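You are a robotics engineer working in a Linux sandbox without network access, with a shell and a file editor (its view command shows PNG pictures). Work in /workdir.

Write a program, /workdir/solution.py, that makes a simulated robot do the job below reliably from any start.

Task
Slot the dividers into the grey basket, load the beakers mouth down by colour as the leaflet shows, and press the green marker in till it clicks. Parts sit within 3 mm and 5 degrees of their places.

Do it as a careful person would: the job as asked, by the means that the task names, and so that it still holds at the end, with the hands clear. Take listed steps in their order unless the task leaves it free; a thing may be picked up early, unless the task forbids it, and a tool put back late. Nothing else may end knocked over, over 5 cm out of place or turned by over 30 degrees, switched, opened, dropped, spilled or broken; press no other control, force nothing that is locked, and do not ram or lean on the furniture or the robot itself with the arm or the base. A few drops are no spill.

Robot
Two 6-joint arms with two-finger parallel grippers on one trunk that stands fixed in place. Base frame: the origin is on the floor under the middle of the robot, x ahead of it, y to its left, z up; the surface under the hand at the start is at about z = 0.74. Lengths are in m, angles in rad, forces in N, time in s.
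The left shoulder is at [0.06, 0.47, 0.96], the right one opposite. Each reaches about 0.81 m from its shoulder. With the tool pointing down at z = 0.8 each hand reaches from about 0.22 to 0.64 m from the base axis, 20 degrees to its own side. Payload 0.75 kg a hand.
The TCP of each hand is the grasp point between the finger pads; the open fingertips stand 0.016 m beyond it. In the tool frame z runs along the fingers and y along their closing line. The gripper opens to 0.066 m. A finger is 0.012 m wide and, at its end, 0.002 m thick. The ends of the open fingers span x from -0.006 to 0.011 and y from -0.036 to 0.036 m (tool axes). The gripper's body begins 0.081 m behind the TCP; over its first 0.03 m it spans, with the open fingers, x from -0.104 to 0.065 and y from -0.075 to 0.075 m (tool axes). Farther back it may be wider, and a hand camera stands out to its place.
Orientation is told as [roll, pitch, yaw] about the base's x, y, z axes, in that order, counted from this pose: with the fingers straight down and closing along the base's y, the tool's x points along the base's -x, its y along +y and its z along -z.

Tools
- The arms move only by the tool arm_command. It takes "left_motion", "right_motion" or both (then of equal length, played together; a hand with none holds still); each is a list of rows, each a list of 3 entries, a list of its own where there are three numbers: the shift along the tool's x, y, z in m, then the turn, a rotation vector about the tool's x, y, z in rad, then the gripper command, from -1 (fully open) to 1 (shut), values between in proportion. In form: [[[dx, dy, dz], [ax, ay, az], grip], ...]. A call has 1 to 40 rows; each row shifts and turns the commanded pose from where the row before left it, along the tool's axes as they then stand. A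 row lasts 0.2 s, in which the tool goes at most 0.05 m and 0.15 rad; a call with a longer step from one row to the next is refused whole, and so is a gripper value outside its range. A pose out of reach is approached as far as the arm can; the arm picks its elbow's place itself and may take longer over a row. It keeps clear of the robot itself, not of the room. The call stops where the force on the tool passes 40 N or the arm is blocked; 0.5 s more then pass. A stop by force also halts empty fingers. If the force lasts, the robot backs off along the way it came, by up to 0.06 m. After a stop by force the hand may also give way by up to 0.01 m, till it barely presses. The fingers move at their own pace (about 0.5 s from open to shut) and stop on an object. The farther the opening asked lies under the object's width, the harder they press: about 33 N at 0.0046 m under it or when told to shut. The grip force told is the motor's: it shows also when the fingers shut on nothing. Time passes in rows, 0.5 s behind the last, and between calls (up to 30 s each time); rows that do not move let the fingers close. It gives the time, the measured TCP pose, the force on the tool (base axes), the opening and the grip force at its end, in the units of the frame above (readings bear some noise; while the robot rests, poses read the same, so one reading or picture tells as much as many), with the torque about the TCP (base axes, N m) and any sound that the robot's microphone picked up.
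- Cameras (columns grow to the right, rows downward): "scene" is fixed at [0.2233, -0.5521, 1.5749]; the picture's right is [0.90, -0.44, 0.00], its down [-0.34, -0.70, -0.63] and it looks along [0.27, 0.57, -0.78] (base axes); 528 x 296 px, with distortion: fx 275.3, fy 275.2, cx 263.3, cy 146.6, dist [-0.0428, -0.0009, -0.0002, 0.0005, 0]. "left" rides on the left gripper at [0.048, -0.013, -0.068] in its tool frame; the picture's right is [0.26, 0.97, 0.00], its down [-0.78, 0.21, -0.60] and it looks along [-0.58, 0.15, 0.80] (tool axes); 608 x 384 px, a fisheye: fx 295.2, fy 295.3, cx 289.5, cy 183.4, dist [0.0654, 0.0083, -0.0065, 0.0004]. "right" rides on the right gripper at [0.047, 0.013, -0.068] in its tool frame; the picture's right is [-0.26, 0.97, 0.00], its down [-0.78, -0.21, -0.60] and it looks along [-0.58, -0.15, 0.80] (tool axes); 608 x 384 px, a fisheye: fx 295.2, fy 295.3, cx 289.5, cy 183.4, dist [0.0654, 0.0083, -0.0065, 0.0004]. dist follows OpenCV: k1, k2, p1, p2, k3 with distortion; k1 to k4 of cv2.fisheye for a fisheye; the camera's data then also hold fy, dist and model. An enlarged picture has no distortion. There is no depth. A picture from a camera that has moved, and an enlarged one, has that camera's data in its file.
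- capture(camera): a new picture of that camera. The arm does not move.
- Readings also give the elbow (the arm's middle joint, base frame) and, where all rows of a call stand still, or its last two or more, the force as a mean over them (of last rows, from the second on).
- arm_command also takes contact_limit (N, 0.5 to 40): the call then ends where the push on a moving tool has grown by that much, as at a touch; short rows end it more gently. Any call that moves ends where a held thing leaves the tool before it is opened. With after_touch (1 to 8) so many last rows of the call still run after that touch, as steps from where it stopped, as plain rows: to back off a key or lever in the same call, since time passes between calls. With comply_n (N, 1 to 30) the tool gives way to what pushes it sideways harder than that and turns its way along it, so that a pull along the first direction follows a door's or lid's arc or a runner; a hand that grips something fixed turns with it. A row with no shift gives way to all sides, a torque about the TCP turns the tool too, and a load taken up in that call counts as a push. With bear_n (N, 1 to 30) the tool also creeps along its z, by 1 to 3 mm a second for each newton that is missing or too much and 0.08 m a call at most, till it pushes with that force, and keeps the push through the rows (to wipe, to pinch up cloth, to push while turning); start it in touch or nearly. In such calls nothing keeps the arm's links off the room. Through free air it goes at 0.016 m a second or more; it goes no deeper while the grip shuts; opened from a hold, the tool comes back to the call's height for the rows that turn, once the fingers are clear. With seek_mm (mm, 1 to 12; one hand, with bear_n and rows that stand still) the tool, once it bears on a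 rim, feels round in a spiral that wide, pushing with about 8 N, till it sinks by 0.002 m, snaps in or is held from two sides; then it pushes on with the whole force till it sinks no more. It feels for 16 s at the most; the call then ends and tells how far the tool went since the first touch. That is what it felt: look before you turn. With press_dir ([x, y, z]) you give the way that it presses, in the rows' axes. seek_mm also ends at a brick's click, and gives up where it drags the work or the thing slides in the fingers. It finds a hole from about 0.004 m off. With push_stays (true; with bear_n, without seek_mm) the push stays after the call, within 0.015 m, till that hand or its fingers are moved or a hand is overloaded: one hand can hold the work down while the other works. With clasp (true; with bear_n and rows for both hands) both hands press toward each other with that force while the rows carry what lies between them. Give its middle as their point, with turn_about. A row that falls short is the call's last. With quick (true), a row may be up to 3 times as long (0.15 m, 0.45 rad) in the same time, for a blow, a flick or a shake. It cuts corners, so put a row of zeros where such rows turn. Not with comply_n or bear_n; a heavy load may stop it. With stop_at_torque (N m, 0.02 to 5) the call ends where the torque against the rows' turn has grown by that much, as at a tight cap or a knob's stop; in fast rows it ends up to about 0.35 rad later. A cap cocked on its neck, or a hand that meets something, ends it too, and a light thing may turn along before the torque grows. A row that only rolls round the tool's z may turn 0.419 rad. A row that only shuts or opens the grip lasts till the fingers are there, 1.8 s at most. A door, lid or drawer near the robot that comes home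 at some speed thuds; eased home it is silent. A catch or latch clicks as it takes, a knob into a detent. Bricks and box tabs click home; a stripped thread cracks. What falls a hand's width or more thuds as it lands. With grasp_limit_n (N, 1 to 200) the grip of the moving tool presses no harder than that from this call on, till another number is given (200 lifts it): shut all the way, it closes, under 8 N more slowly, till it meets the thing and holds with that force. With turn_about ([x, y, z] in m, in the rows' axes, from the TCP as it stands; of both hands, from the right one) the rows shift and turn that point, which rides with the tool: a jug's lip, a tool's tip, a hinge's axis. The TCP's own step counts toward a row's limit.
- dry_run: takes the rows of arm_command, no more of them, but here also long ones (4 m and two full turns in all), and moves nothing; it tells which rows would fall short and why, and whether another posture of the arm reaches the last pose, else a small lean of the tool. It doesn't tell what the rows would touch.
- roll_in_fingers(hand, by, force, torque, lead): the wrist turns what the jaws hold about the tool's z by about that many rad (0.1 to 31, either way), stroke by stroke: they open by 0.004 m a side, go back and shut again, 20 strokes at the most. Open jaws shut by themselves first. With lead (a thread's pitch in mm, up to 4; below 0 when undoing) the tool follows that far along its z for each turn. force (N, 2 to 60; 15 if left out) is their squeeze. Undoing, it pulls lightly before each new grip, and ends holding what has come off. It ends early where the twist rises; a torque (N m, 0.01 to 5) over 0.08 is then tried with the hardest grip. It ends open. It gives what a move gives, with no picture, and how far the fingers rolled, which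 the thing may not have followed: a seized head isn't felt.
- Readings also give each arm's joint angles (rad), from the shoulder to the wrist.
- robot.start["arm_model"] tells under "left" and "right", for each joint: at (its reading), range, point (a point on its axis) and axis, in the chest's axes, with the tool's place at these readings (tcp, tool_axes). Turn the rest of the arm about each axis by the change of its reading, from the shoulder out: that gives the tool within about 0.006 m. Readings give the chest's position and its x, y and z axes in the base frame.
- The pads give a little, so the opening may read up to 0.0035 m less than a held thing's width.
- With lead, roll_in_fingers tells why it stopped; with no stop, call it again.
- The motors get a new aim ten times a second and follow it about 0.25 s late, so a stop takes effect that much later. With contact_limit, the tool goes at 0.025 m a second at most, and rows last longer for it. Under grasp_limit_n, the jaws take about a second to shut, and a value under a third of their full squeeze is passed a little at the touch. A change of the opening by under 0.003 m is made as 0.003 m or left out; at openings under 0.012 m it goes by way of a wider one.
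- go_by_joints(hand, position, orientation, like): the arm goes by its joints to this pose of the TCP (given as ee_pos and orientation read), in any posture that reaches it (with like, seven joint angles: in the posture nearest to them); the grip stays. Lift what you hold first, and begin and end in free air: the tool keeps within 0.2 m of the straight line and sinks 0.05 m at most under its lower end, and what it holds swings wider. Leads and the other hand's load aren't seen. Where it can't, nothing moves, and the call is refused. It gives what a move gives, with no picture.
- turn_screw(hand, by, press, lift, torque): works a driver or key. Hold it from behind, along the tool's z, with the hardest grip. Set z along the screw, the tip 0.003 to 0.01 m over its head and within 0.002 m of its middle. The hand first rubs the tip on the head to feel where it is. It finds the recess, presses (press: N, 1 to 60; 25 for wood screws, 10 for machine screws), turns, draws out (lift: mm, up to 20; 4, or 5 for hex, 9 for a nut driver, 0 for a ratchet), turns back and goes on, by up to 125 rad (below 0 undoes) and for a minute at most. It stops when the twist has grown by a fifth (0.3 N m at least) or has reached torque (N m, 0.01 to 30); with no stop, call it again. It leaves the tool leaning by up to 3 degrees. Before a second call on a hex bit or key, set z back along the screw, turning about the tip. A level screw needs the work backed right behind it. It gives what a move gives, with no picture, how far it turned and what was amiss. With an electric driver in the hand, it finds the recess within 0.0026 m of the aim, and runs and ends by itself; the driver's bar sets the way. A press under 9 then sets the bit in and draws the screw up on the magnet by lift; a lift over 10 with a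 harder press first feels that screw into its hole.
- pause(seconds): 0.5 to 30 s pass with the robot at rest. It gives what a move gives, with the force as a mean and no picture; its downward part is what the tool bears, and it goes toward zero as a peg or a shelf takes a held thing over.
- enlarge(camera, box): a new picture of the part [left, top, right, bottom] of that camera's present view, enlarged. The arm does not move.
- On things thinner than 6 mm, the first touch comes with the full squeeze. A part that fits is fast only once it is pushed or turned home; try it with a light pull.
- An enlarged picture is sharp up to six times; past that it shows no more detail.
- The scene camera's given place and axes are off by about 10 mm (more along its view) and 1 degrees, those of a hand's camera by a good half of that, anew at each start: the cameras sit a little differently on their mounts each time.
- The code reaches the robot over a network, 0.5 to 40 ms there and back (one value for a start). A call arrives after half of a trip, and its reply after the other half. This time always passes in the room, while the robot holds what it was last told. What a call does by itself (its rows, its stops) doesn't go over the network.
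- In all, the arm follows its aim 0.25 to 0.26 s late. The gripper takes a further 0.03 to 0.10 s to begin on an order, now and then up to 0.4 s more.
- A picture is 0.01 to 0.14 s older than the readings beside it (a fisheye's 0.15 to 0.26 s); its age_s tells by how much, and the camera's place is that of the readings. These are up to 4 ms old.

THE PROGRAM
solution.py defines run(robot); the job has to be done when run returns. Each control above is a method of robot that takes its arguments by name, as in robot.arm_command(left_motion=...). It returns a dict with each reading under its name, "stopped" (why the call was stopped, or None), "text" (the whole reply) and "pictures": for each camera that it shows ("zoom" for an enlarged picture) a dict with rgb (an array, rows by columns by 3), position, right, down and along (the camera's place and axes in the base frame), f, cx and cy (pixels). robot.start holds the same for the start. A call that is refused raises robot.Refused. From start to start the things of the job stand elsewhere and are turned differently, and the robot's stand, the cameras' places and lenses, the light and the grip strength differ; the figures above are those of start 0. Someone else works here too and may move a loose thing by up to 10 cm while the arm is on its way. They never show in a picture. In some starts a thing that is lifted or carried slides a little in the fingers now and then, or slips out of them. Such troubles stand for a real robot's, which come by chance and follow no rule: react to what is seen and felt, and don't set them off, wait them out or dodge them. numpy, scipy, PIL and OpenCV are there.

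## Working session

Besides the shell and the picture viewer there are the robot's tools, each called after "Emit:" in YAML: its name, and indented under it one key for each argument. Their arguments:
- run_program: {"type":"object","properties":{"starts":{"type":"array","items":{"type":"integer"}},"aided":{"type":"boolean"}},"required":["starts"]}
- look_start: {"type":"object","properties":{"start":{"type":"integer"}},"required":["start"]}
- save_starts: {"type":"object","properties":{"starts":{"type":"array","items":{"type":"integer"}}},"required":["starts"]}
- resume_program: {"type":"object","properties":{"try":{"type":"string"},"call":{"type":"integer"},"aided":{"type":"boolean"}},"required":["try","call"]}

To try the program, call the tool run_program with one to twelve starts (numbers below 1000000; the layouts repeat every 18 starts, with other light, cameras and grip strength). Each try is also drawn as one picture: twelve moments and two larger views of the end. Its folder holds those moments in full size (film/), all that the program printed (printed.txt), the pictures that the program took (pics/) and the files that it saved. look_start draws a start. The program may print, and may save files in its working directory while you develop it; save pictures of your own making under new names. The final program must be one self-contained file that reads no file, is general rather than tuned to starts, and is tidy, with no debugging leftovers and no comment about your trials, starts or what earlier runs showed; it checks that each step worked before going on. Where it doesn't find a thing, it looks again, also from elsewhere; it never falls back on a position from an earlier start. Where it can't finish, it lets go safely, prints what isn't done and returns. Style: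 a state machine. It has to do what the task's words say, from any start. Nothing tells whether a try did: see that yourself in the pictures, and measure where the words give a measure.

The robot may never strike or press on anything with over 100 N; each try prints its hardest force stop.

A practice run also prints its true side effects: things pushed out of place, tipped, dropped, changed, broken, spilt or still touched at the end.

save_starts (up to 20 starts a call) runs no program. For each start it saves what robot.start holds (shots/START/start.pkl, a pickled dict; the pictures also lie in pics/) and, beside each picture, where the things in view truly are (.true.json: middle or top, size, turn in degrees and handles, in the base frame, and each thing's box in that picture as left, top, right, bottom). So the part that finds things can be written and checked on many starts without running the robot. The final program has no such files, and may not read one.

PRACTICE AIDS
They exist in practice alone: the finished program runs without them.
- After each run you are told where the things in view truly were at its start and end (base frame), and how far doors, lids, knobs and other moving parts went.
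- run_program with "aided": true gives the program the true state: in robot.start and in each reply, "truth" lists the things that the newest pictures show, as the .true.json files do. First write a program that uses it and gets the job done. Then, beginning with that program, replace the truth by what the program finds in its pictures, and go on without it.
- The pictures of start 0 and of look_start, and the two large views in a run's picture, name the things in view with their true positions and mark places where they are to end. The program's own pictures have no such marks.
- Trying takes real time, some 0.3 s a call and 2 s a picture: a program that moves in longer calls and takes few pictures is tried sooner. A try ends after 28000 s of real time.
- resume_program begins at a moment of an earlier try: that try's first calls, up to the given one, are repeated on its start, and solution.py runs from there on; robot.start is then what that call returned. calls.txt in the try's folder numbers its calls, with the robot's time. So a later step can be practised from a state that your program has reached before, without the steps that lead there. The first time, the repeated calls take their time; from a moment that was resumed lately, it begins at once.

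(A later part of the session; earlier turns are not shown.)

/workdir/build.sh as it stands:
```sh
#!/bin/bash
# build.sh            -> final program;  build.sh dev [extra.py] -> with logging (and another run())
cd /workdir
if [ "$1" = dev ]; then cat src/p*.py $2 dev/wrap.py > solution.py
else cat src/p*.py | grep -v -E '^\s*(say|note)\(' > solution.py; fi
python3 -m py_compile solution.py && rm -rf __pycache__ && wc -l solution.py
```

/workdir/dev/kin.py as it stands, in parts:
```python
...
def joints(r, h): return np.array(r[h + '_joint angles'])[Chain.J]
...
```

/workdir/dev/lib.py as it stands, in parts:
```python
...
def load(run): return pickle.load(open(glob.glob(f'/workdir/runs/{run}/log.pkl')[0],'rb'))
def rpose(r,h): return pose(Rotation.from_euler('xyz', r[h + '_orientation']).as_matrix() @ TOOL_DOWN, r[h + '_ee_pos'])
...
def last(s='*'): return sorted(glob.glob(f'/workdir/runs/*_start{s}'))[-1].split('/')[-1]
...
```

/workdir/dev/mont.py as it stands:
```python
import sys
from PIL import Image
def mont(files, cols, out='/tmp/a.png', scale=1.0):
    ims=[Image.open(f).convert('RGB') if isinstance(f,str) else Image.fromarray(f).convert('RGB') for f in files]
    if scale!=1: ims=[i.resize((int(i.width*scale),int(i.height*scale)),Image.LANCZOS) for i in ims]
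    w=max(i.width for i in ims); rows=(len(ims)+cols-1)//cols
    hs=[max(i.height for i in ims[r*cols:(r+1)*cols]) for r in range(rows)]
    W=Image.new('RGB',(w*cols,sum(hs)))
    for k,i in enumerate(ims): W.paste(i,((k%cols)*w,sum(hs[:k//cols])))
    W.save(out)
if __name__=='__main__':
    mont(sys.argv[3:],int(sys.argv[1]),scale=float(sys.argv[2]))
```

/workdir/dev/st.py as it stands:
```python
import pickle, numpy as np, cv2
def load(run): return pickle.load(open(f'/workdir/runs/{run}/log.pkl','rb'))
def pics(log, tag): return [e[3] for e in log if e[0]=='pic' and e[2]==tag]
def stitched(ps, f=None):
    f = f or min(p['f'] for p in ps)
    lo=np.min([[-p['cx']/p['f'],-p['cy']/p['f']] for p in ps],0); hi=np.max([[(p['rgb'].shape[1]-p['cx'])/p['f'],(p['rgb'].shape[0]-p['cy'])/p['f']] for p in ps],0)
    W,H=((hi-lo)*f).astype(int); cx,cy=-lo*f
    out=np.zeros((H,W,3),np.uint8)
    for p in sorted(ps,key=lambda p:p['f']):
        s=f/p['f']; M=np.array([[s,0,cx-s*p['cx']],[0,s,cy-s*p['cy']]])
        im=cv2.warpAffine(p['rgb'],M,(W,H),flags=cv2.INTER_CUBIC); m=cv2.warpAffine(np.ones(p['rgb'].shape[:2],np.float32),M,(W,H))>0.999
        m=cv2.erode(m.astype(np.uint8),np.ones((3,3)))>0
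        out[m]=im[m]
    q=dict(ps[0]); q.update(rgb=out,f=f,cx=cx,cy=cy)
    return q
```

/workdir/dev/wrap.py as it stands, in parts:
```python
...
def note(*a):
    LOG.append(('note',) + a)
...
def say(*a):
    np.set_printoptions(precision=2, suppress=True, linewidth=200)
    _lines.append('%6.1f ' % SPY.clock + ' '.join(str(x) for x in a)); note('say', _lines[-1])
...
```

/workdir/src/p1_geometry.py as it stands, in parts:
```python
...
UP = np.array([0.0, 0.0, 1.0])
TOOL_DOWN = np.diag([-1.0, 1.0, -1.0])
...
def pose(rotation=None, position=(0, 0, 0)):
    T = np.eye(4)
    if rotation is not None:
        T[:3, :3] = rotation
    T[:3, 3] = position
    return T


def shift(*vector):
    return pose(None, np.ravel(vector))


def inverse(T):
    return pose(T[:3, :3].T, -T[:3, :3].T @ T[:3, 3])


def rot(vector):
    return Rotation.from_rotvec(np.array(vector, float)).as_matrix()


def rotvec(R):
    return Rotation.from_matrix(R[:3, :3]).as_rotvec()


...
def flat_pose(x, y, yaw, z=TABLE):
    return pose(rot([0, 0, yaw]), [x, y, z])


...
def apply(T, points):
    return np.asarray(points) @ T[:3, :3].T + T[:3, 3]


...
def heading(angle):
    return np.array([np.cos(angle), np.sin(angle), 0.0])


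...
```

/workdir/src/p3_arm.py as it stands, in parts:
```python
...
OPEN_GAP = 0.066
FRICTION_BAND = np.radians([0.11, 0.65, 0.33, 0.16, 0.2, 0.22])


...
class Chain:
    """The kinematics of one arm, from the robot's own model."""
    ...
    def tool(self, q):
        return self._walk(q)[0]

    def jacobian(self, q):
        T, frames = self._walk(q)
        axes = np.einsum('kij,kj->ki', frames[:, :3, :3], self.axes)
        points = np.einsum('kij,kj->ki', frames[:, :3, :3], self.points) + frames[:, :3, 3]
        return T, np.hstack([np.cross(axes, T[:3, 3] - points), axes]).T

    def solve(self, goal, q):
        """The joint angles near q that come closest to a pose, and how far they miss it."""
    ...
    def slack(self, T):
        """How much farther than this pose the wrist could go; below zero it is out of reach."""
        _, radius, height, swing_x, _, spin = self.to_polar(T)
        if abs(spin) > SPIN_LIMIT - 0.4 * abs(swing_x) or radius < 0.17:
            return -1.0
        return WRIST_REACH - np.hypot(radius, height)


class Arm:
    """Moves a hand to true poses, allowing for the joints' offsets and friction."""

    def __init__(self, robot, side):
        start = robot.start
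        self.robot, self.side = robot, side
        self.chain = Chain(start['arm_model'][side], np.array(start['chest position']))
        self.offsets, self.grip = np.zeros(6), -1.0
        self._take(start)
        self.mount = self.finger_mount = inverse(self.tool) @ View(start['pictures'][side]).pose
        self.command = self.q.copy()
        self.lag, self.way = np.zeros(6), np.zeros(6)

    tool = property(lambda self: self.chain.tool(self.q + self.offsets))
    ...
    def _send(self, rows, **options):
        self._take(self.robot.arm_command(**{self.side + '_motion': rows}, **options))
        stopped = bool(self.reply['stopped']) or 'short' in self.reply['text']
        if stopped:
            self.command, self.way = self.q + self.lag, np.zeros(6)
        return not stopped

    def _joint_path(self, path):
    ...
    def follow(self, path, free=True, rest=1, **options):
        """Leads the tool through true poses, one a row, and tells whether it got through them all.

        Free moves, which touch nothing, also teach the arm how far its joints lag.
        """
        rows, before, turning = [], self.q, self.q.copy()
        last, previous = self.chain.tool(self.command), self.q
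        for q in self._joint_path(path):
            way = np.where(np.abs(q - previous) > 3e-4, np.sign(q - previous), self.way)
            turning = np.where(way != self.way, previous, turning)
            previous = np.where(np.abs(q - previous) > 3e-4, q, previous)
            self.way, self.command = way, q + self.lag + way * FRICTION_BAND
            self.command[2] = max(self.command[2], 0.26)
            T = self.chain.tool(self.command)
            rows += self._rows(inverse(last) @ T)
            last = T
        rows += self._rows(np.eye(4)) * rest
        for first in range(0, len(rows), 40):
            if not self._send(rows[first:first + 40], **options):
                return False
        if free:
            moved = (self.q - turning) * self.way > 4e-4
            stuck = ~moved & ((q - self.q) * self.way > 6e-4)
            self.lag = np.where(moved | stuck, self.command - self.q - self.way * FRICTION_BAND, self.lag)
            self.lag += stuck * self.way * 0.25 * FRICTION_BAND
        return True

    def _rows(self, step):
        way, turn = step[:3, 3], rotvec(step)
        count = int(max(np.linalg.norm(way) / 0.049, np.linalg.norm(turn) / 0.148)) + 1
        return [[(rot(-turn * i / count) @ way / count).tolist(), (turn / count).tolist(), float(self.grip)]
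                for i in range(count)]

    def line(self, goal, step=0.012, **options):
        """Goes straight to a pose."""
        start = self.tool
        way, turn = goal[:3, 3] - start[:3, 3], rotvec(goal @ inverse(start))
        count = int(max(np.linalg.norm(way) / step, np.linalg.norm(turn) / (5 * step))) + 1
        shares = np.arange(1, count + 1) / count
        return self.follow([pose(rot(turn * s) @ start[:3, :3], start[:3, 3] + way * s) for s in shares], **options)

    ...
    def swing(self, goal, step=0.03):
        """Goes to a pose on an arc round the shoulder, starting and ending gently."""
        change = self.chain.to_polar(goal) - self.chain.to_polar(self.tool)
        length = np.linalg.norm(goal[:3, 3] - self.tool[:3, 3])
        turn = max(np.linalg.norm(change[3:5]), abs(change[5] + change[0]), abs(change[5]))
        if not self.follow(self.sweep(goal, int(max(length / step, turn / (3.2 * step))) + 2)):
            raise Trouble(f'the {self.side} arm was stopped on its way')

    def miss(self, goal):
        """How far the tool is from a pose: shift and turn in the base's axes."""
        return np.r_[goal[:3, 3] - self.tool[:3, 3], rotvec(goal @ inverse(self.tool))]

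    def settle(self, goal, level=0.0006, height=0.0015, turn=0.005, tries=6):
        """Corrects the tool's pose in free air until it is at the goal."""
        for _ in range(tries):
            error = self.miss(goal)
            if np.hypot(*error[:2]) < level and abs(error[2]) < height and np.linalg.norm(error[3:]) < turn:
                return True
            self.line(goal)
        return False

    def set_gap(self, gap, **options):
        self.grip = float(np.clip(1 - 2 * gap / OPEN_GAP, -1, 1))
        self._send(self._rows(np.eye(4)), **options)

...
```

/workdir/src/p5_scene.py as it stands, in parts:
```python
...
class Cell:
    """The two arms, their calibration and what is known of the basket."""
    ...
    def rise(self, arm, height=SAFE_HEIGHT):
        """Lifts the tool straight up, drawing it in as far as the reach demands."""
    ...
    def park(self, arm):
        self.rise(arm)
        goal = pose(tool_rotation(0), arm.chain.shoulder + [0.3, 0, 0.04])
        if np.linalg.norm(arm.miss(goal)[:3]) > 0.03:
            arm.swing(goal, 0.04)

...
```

```bash
cd /workdir/dev && python3 - <<'E'
from lib import *
log=load(last(3)); o=[e for e in log if e[0]=='note' and e[1]=='ident'][0][2]
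calls={e[3]['clock']:e[3] for e in log if e[0]=='call'}
st=log[-1][1]; ch=Chain(st['arm_model']['left'],np.array(st['chest position']))
C=np.degrees([x[0] for x in o]); Q=np.degrees([np.array(calls[x[2]]['left_joint angles'])[Chain.USED] for x in o]); n=len(C)//2
print('min z',min(calls[x[2]]['left_ee_pos'][2] for x in o))
for k in list(range(n+1,n+22))+list(range(n+30,n+38)):
    r=calls[o[k][2]]; T=rpose(r,'left'); Tc=ch.tool(o[k][0])
    print('%5.2f'%(C[k,1]-C[k-1,1]),Q[k]-Q[k-1],'|',(Tc[:3,3]-T[:3,3])*1e3, r['left_ft_force'])
E
```

```text
min z 0.814
 0.25 [0.11 0.   0.29 0.11 0.23 0.  ] | [-1.92  0.91  1.73] [2.9, -2.0, 0.1]
 0.25 [0.   0.   0.34 0.06 0.   0.  ] | [-2.48  0.76  0.33] [3.2, -2.8, -1.0]
 0.25 [0.17 0.   0.17 0.34 0.17 0.52] | [-2.16  1.52 -1.75] [2.5, -2.1, -0.6]
 0.25 [0.   0.   0.52 0.17 0.   0.  ] | [-1.75  0.8  -2.1 ] [1.2, -1.3, -0.2]
 0.25 [0.23 0.   0.17 0.23 0.   0.23] | [-2.05  1.8  -3.82] [1.9, -1.1, -0.7]
 0.25 [ 0.11  0.    0.   -0.11  0.4   0.17] | [-2.76  1.81 -6.31] [1.2, -1.0, 0.6]
 0.25 [0.06 0.06 0.11 0.11 0.63 0.  ] | [-2.58  1.35 -8.38] [-1.3, 0.6, 0.0]
 0.25 [ 0.    0.11  0.29  0.4  -0.11  0.  ] | [-2.91  1.7  -8.52] [-0.5, 1.3, 0.5]
 0.25 [0.   0.4  0.   0.   0.11 0.  ] | [-4.25  1.66 -8.23] [0.7, 0.3, 1.0]
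-0.25 [ 0.    0.    0.   -0.11  0.11  0.11] | [-1.71  0.7  -5.42] [-0.8, 1.1, 0.1]
-0.25 [ 0.    0.    0.    0.   -0.23  0.  ] | [ 0.22  0.65 -2.88] [-0.5, 0.2, 0.7]
-0.25 [ 0.    0.   -0.17  0.    0.    0.  ] | [ 1.64  1.21 -1.41] [-2.7, 1.8, -0.6]
-0.25 [-0.06  0.    0.   -0.23 -0.17 -0.52] | [2.55 0.2  1.08] [0.9, 1.0, -0.4]
-0.25 [ 0.    0.   -0.11 -0.29 -0.11  0.  ] | [ 3.85 -1.1   3.7 ] [-1.3, 0.9, -0.1]
-0.25 [-0.23  0.   -0.17  0.   -0.29 -0.17] | [ 3.24 -0.68  5.15] [0.6, -1.7, -1.5]
-0.25 [-0.11  0.   -0.23 -0.4  -0.11  0.  ] | [ 3.52 -1.74  7.03] [0.1, -0.8, -1.2]
-0.25 [-0.06 -0.11 -0.29  0.   -0.11 -0.11] | [ 3.88 -1.69  8.43] [1.0, -1.2, -2.1]
-0.25 [-0.23 -0.17  0.    0.   -0.29 -0.11] | [ 4.23 -2.11  9.46] [0.7, -0.2, -1.9]
-0.25 [-0.11 -0.29  0.    0.   -0.11 -0.52] | [ 4.77 -2.12  9.82] [-0.3, -1.5, -2.5]
-0.25 [-0.06 -0.11 -0.29  0.   -0.11 -0.06] | [ 4.89 -2.21 10.4 ] [-0.2, -0.6, -1.6]
-0.25 [-0.11 -0.29 -0.4  -0.4  -0.17  0.  ] | [ 3.21 -1.78  9.11] [0.0, -0.6, -2.0]
 4.50 [1.78 3.04 2.46 2.06 2.23 2.81] | [-5.15  4.27 -7.8 ] [0.9, 0.3, 0.7]
-5.00 [-2.12 -2.92 -3.15 -2.29 -2.23 -3.09] | [ 4.77 -2.22  9.72] [-0.1, -0.5, -2.1]
 5.00 [1.72 2.69 3.09 2.29 2.52 2.92] | [-7.05  2.37 -9.6 ] [-0.2, 0.2, 1.2]
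-5.00 [-2.01 -2.86 -2.81 -2.29 -2.81 -3.44] | [ 3.37 -4.12  9.92] [-0.4, -0.6, -0.4]
 0.00 [ 0.   -0.11  0.    0.    0.    0.  ] | [ 3.07 -3.92  9.52] [0.2, -0.5, -2.0]
 0.00 [-0.11  0.   -0.11  0.    0.    0.  ] | [ 2.97 -3.92  9.02] [0.5, -1.0, -1.7]
 0.00 [0. 0. 0. 0. 0. 0.] | [ 2.67 -3.82  8.62] [0.2, -0.8, -1.9]
 5.00 [2.41 2.98 3.32 2.52 2.52 3.44] | [-3.85  2.77 -7.7 ] [1.8, -1.0, 0.6]
```

```bash
cd /workdir/dev && python3 - <<'E'
from lib import *
log=load(last(3)); B=flat_pose(0.482,0.007,np.radians(54))@shift(0,0.013,0)
P=np.array([e[3]['left_ee_pos'] for e in log if e[0]=='call']); L=apply(inverse(B),P)
over=np.all(np.abs(L[:,:2])<0.16,1); print('lowest TCP over/near the basket',P[over,2].min(),' lowest elsewhere',P[~over,2].min(),L[P[:,2].argmin()])
E
cd /workdir && python3 - <<'E'
s=open('src/p3_arm.py').read()
s=s.replace("FRICTION_BAND = np.radians([0.11, 0.65, 0.33, 0.16, 0.2, 0.22])\n","")
a=s.index('class Arm:')
s=s[:a]+'''class Friction:
    """Learns how far each joint stays behind its command: a sag, and a band against its way of moving."""

    BAND = np.radians([0.10, 0.85, 0.36, 0.15, 0.2, 0.2])
    SCATTER = np.radians([0.08, 0.12, 0.15, 0.13, 0.15, 0.14])

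    def __init__(self):
        self.state = np.column_stack([np.zeros(6), self.BAND])
        self.spread = np.array([np.diag([band, 0.25 * band]) ** 2 for band in self.BAND])

    def lag(self, way):
        return self.state[:, 0] + way * self.state[:, 1]

    def loosen(self, travel):
        self.spread[:, 0, 0] += (self.BAND * (0.04 + np.minimum(1.2 * travel, 0.7))) ** 2

    def learn(self, lag, way, sliding):
        surprise = lag - self.lag(way)
        for joint in np.flatnonzero((way != 0) & (sliding | (way * surprise > -self.SCATTER))):
            h, spread = np.array([1, way[joint]]), self.spread[joint]
            gain = spread @ h / (h @ spread @ h + self.SCATTER[joint] ** 2)
            change = surprise[joint] if sliding[joint] else surprise[joint] + way[joint] * self.SCATTER[joint]
            self.state[joint] += gain * change
            self.spread[joint] = spread - np.outer(gain, h @ spread)


'''+s[a:]
s=s.replace("        self.lag, self.way = np.zeros(6), np.zeros(6)\n","        self.friction = Friction()\n")
s=s.replace("            self.command, self.way = self.q + self.lag, np.zeros(6)\n","            self.command = self.q + self.friction.lag(0)\n            self.friction.loosen(1)\n")
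a=s.index("        rows, before, turning = [], self.q"); b=s.index("    def _rows(self")
s=s[:a]+'''        angles = self._joint_path(path)
        rows, last = [], self.chain.tool(self.command)
        way, farthest, turning = np.zeros(6), self.q, self.q
        for q in angles:
            moving = (np.abs(q - farthest) > 7e-4) | ((q - farthest) * way > 0)
            turning = np.where(moving & (np.sign(q - farthest) != way), farthest, turning)
            way, farthest = np.where(moving, np.sign(q - farthest), way), np.where(moving, q, farthest)
            self.command = q + self.friction.lag(way)
            self.command[2] = max(self.command[2], 0.26)
            T = self.chain.tool(self.command)
            rows += self._rows(inverse(last) @ T)
            last = T
        rows += self._rows(np.eye(4)) * rest
        self.friction.loosen(np.abs(angles[-1] - self.q)[:3].max())
        for first in range(0, len(rows), 40):
            if not self._send(rows[first:first + 40], **options):
                return False
        if free:
            self.friction.learn(self.command - self.q, way, (self.q - turning) * way > 0.0015)
        return True

'''+s[b:]
a=s.index("    def settle(self"); b=s.index("    def set_gap")
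s=s[:a]+'''    def nudge(self, goal, point=(0, 0, 0), **options):
        """One small correction towards a pose, exact for a point in the tool's frame and sparing the joints."""
        tool, J = self.chain.jacobian(self.q + self.offsets)
        J[:3] += np.cross(J[3:].T, tool[:3, :3] @ point).T
        weight = np.array([0.0002, 0.0002, 0.0008, 0.005, 0.005, 0.003]) ** -2
        change = np.linalg.solve(J.T @ (J * weight[:, None]) + np.eye(6) / 0.015 ** 2,
                                 J.T @ (weight * self.miss(goal, point)))
        return self.follow([self.chain.tool(self.q + self.offsets + change)], **options)

    def settle(self, goal, point=(0, 0, 0), level=0.0007, height=0.002, turn=0.012, tries=8):
        """Corrects the tool's pose in free air until the point is at its goal."""
        for _ in range(tries):
            error = self.miss(goal, point)
            if np.hypot(*error[:2]) < level and abs(error[2]) < height and np.linalg.norm(error[3:]) < turn:
                return True
            self.nudge(goal, point)
        return False

'''+s[b:]
s=s.replace('''    def miss(self, goal):
        """How far the tool is from a pose: shift and turn in the base's axes."""
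        return np.r_[goal[:3, 3] - self.tool[:3, 3], rotvec(goal @ inverse(self.tool))]''','''    def miss(self, goal, point=(0, 0, 0)):
        """How far the tool is from a pose: the shift of a point in its frame and the turn, in the base's axes."""
        return np.r_[apply(goal, point) - apply(self.tool, point), rotvec(goal @ inverse(self.tool))]''')
open('src/p3_arm.py','w').write(s)
E
cat > dev/x2.py <<'E'
def run(robot):
    c = Cell(robot); c.park(c.right); a = c.left; S = [1e3] * 3 + [57.3] * 3
    rng = np.random.default_rng(1); out = []
    for k in range(16):
        b = rng.uniform(-0.9, -0.2); d = rng.uniform(0.45, 0.68); spin = rng.uniform(-1.5, 1.5)
        p = a.chain.shoulder + d * heading(b); p[2] = 0.87
        for tilt in np.arange(0, 1, 0.03):
            G = pose(rot(b * UP) @ rot([0, -tilt, 0]) @ rot(spin * UP) @ TOOL_DOWN, p)
            if a.chain.slack(shift(0, 0, 0.06) @ G) > (0.0 if k % 2 else 0.012): break
        E = []
        a.swing(shift(0, 0, 0.06) @ G); E.append(a.miss(shift(0, 0, 0.06) @ G))
        for z in (0.035, 0.015, 0):
            a.line(shift(0, 0, z) @ G); E.append(a.miss(shift(0, 0, z) @ G))
        for i in range(3):
            a.nudge(G); E.append(a.miss(G))
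        G = shift(0.002, -0.002, 0) @ G
        for i in range(3):
            a.nudge(G); E.append(a.miss(G))
        out.append((a.chain.slack(G), np.array(E) * S)); c.rise(a, 0.94)
    for name, sel in (('edge', lambda s: s < 0.012), ('inner', lambda s: s >= 0.012)):
        E = np.array([e for s, e in out[2:] if sel(s)])
        say(name, len(E), 'level', np.sqrt((E[..., :2] ** 2).sum(-1).mean(0)), '\n  z', np.sqrt((E[..., 2] ** 2).mean(0)), '\n  turn', np.sqrt((E[..., 3:] ** 2).sum(-1).mean(0)))
    say(np.degrees(a.friction.state.T)); note('out', out)
E
./build.sh dev dev/x2.py
```

```text
lowest TCP over/near the basket 0.814  lowest elsewhere 0.8419 [0.06 0.03 0.07]
1102 solution.py
```

Emit:
run_program:
  starts: [12]
  aided: true

```text
start 12: the program ran to its end; ended at 224 s after 177 calls; force stops 0; side effects: none; picture: runs/009_start12/film.png
truly, at the start (base frame, m): grey beaker basket middle [0.409, 0.058, 0.766], turned -90.0 degrees; long black divider middle [0.446, 0.386, 0.768], turned -122.0 degrees; short white divider middle [0.49, 0.359, 0.768], turned 58.0 degrees; long black divider middle [0.534, 0.331, 0.768], turned -122.0 degrees; short white divider middle [0.578, 0.304, 0.768], turned 58.0 degrees; blue beaker middle [0.319, -0.137, 0.784], turned 78.0 degrees; blue beaker middle [0.435, -0.24, 0.784], turned 105.0 degrees; blue beaker middle [0.53, -0.364, 0.784], turned 87.0 degrees; yellow beaker middle [0.283, -0.243, 0.784], turned 91.0 degrees; yellow beaker middle [0.445, -0.336, 0.784], turned 90.0 degrees; yellow beaker middle [0.517, -0.152, 0.784], turned 92.0 degrees; red beaker middle [0.333, -0.354, 0.784], turned 102.0 degrees; red beaker middle [0.433, -0.124, 0.784], turned 82.0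 degrees; red beaker middle [0.546, -0.234, 0.784], turned 93.0 degrees; green marker middle [0.331, 0.291, 0.756], turned -104.0 degrees; marker block middle [0.331, 0.291, 0.747], turned -104.0 degrees
truly, at the end (base frame, m): grey beaker basket middle [0.409, 0.058, 0.766], turned -90.0 degrees; long black divider middle [0.446, 0.386, 0.768], turned -122.0 degrees; short white divider middle [0.49, 0.359, 0.768], turned 58.0 degrees; long black divider middle [0.534, 0.331, 0.768], turned -122.0 degrees; short white divider middle [0.578, 0.304, 0.768], turned 58.0 degrees; blue beaker middle [0.319, -0.137, 0.784], turned 78.0 degrees; blue beaker middle [0.435, -0.24, 0.784], turned 105.0 degrees; blue beaker middle [0.53, -0.364, 0.784], turned 87.0 degrees; yellow beaker middle [0.283, -0.243, 0.784], turned 91.0 degrees; yellow beaker middle [0.445, -0.336, 0.784], turned 90.0 degrees; yellow beaker middle [0.517, -0.152, 0.784], turned 92.0 degrees; red beaker middle [0.333, -0.354, 0.784], turned 102.0 degrees; red beaker middle [0.433, -0.124, 0.784], turned 82.0 degrees; red beaker middle [0.546, -0.234, 0.784], turned 93.0 degrees; green marker middle [0.331, 0.291, 0.756], turned -104.0 degrees; divider stand middle [0.512, 0.345, 0.75], turned -122.0 degrees
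~~~~~~~~~~~^^^
    rcount = _count_reduce_items(arr, axis, keepdims=keepdims, where=where)
    items *= arr.shape[mu.normalize_axis_index(ax, arr.ndim)]
                       ~~~~~~~~~~~~~~~~~~~~~~~^^^^^^^^^^^^^^
numpy.exceptions.AxisError: axis 0 is out of bounds for array of dimension 0
```

```bash
cd /workdir && cat runs/$(ls runs | tail -1)/say.txt | cut -c1-200
```

```text
 223.7 Traceback (most recent call last):
  File "solution.py", line 1096, in run
    _run(SPY)
    ~~~~^^^^^
  File "solution.py", line 1054, in run
    say(name, len(E), 'level', np.sqrt((E[..., :2] ** 2).sum(-1).mean(0)), '\n  z', np.sqrt((E[..., 2] ** 2).mean(0)), '\n  turn', np.sqrt((E[..., 3:] ** 2).sum(-1).mean(0)))
                                       ~~~~~~~~~~~~~~~~~~~~~~~~~~~~~~^^^
    rcount = _count_reduce_items(arr, axis, keepdims=keepdims, where=where)
    items *= arr.shape[mu.normalize_axis_index(ax, arr.ndim)]
                       ~~~~~~~~~~~~~~~~~~~~~~~^^^^^^^^^^^^^^
numpy.exceptions.AxisError: axis 0 is out of bounds for array of dimension 0

 223.7 wall 49
```

```bash
cd /workdir && sed -i 's/out.append((a.chain.slack(G), /out.append((a.chain.slack(shift(0,0,0.06) @ G), /' dev/x2.py && ./build.sh dev dev/x2.py
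```

```text
1102 solution.py
```

Emit:
run_program:
  starts: [3]
  aided: true

```text
start 3: the program ran to its end; ended at 222 s after 177 calls; force stops 0; side effects: none; picture: runs/010_start3/film.png
truly, at the start (base frame, m): grey beaker basket middle [0.482, 0.007, 0.766], turned 54.0 degrees; long black divider middle [0.454, 0.299, 0.768], turned -72.0 degrees; short white divider middle [0.503, 0.315, 0.768], turned 108.0 degrees; long black divider middle [0.553, 0.331, 0.768], turned -72.0 degrees; short white divider middle [0.602, 0.347, 0.768], turned 108.0 degrees; blue beaker middle [0.394, -0.22, 0.784], turned 100.0 degrees; blue beaker middle [0.499, -0.283, 0.784], turned 103.0 degrees; blue beaker middle [0.566, -0.375, 0.784], turned 103.0 degrees; yellow beaker middle [0.367, -0.303, 0.784], turned 89.0 degrees; yellow beaker middle [0.483, -0.415, 0.784], turned 86.0 degrees; yellow beaker middle [0.605, -0.206, 0.784], turned 94.0 degrees; red beaker middle [0.341, -0.426, 0.784], turned 78.0 degrees; red beaker middle [0.481, -0.205, 0.784], turned 90.0 degrees; red beaker middle [0.593, -0.291, 0.784], turned 95.0 degrees; green marker middle [0.295, 0.247, 0.756], turned -102.0 degrees; marker block middle [0.295, 0.247, 0.747], turned -102.0 degrees
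truly, at the end (base frame, m): grey beaker basket middle [0.482, 0.007, 0.766], turned 54.0 degrees; long black divider middle [0.454, 0.299, 0.768], turned -72.0 degrees; short white divider middle [0.503, 0.315, 0.768], turned 108.0 degrees; long black divider middle [0.553, 0.331, 0.768], turned -72.0 degrees; short white divider middle [0.602, 0.347, 0.768], turned 108.0 degrees; blue beaker middle [0.394, -0.22, 0.784], turned 100.0 degrees; blue beaker middle [0.499, -0.283, 0.784], turned 103.0 degrees; blue beaker middle [0.566, -0.375, 0.784], turned 103.0 degrees; yellow beaker middle [0.367, -0.303, 0.784], turned 89.0 degrees; yellow beaker middle [0.483, -0.415, 0.784], turned 86.0 degrees; yellow beaker middle [0.605, -0.206, 0.784], turned 94.0 degrees; red beaker middle [0.341, -0.426, 0.784], turned 78.0 degrees; red beaker middle [0.481, -0.205, 0.784], turned 90.0 degrees; red beaker middle [0.593, -0.291, 0.784], turned 95.0 degrees; green marker middle [0.295, 0.247, 0.756], turned -102.0 degrees; divider stand middle [0.528, 0.323, 0.75], turned -72.0 degrees
```

```bash
cd /workdir && cat runs/$(ls runs | tail -1)/say.txt | cut -c1-200
```

```text
 222.1 edge 5 level [1.48 1.1  0.89 1.16 0.99 0.9  0.93 1.02 0.65 0.73] 
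  z [1.85 1.34 1.37 1.17 1.93 1.3  1.99 1.27 0.86 0.69] 
  turn [0.43 0.38 0.24 0.26 0.25 0.25 0.33 0.45 0.41 0.32]
 222.1 inner 9 level [2.   1.4  1.02 0.79 0.8  1.06 0.56 1.23 0.86 0.82] 
  z [5.78 1.53 2.03 1.46 0.76 1.52 0.58 1.24 0.56 0.57] 
  turn [0.79 0.36 0.36 0.35 0.33 0.3  0.22 0.3  0.25 0.18]
 222.1 [[ 0.07 -0.69  0.36 -0.46 -0.31  0.16]
 [ 0.17  1.25  0.36  0.15  0.19  0.2 ]]
 222.1 wall 46
```

```bash
cd /workdir/dev && python3 - <<'E'
from lib import *
import st
log=load('005_start13')
print([(e[2],e[3]['rgb'].shape) for e in log if e[0]=='pic' and e[3].get('model')])
ims=[]
for tag in ('marker','racktop','rack2'):
    ps=st.pics(log,tag); print(tag,len(ps),[round(p['f']) for p in ps])
    ps=[p for p in ps if not p.get('model')]
    im=st.stitched(ps)['rgb']; ims.append(cv2.resize(im,None,fx=600/max(im.shape),fy=600/max(im.shape),interpolation=cv2.INTER_AREA))
log=load('006_start12'); ims.append(st.pics(log,'grip')[0]['rgb'])
mont(ims,2)
E
```

```text
[('top_f', (384, 608, 3)), ('side_f', (384, 608, 3)), ('ribs_f', (384, 608, 3)), ('rack_f', (384, 608, 3)), ('racktop_f', (384, 608, 3)), ('rack2_f', (384, 608, 3)), ('marker_f', (384, 608, 3))]
marker 1 [1062]
racktop 8 [1125, 1336, 1238, 864, 1319, 1580, 1474, 1066]
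rack2 8 [1125, 1336, 1238, 864, 1319, 1580, 1474, 1066]
```

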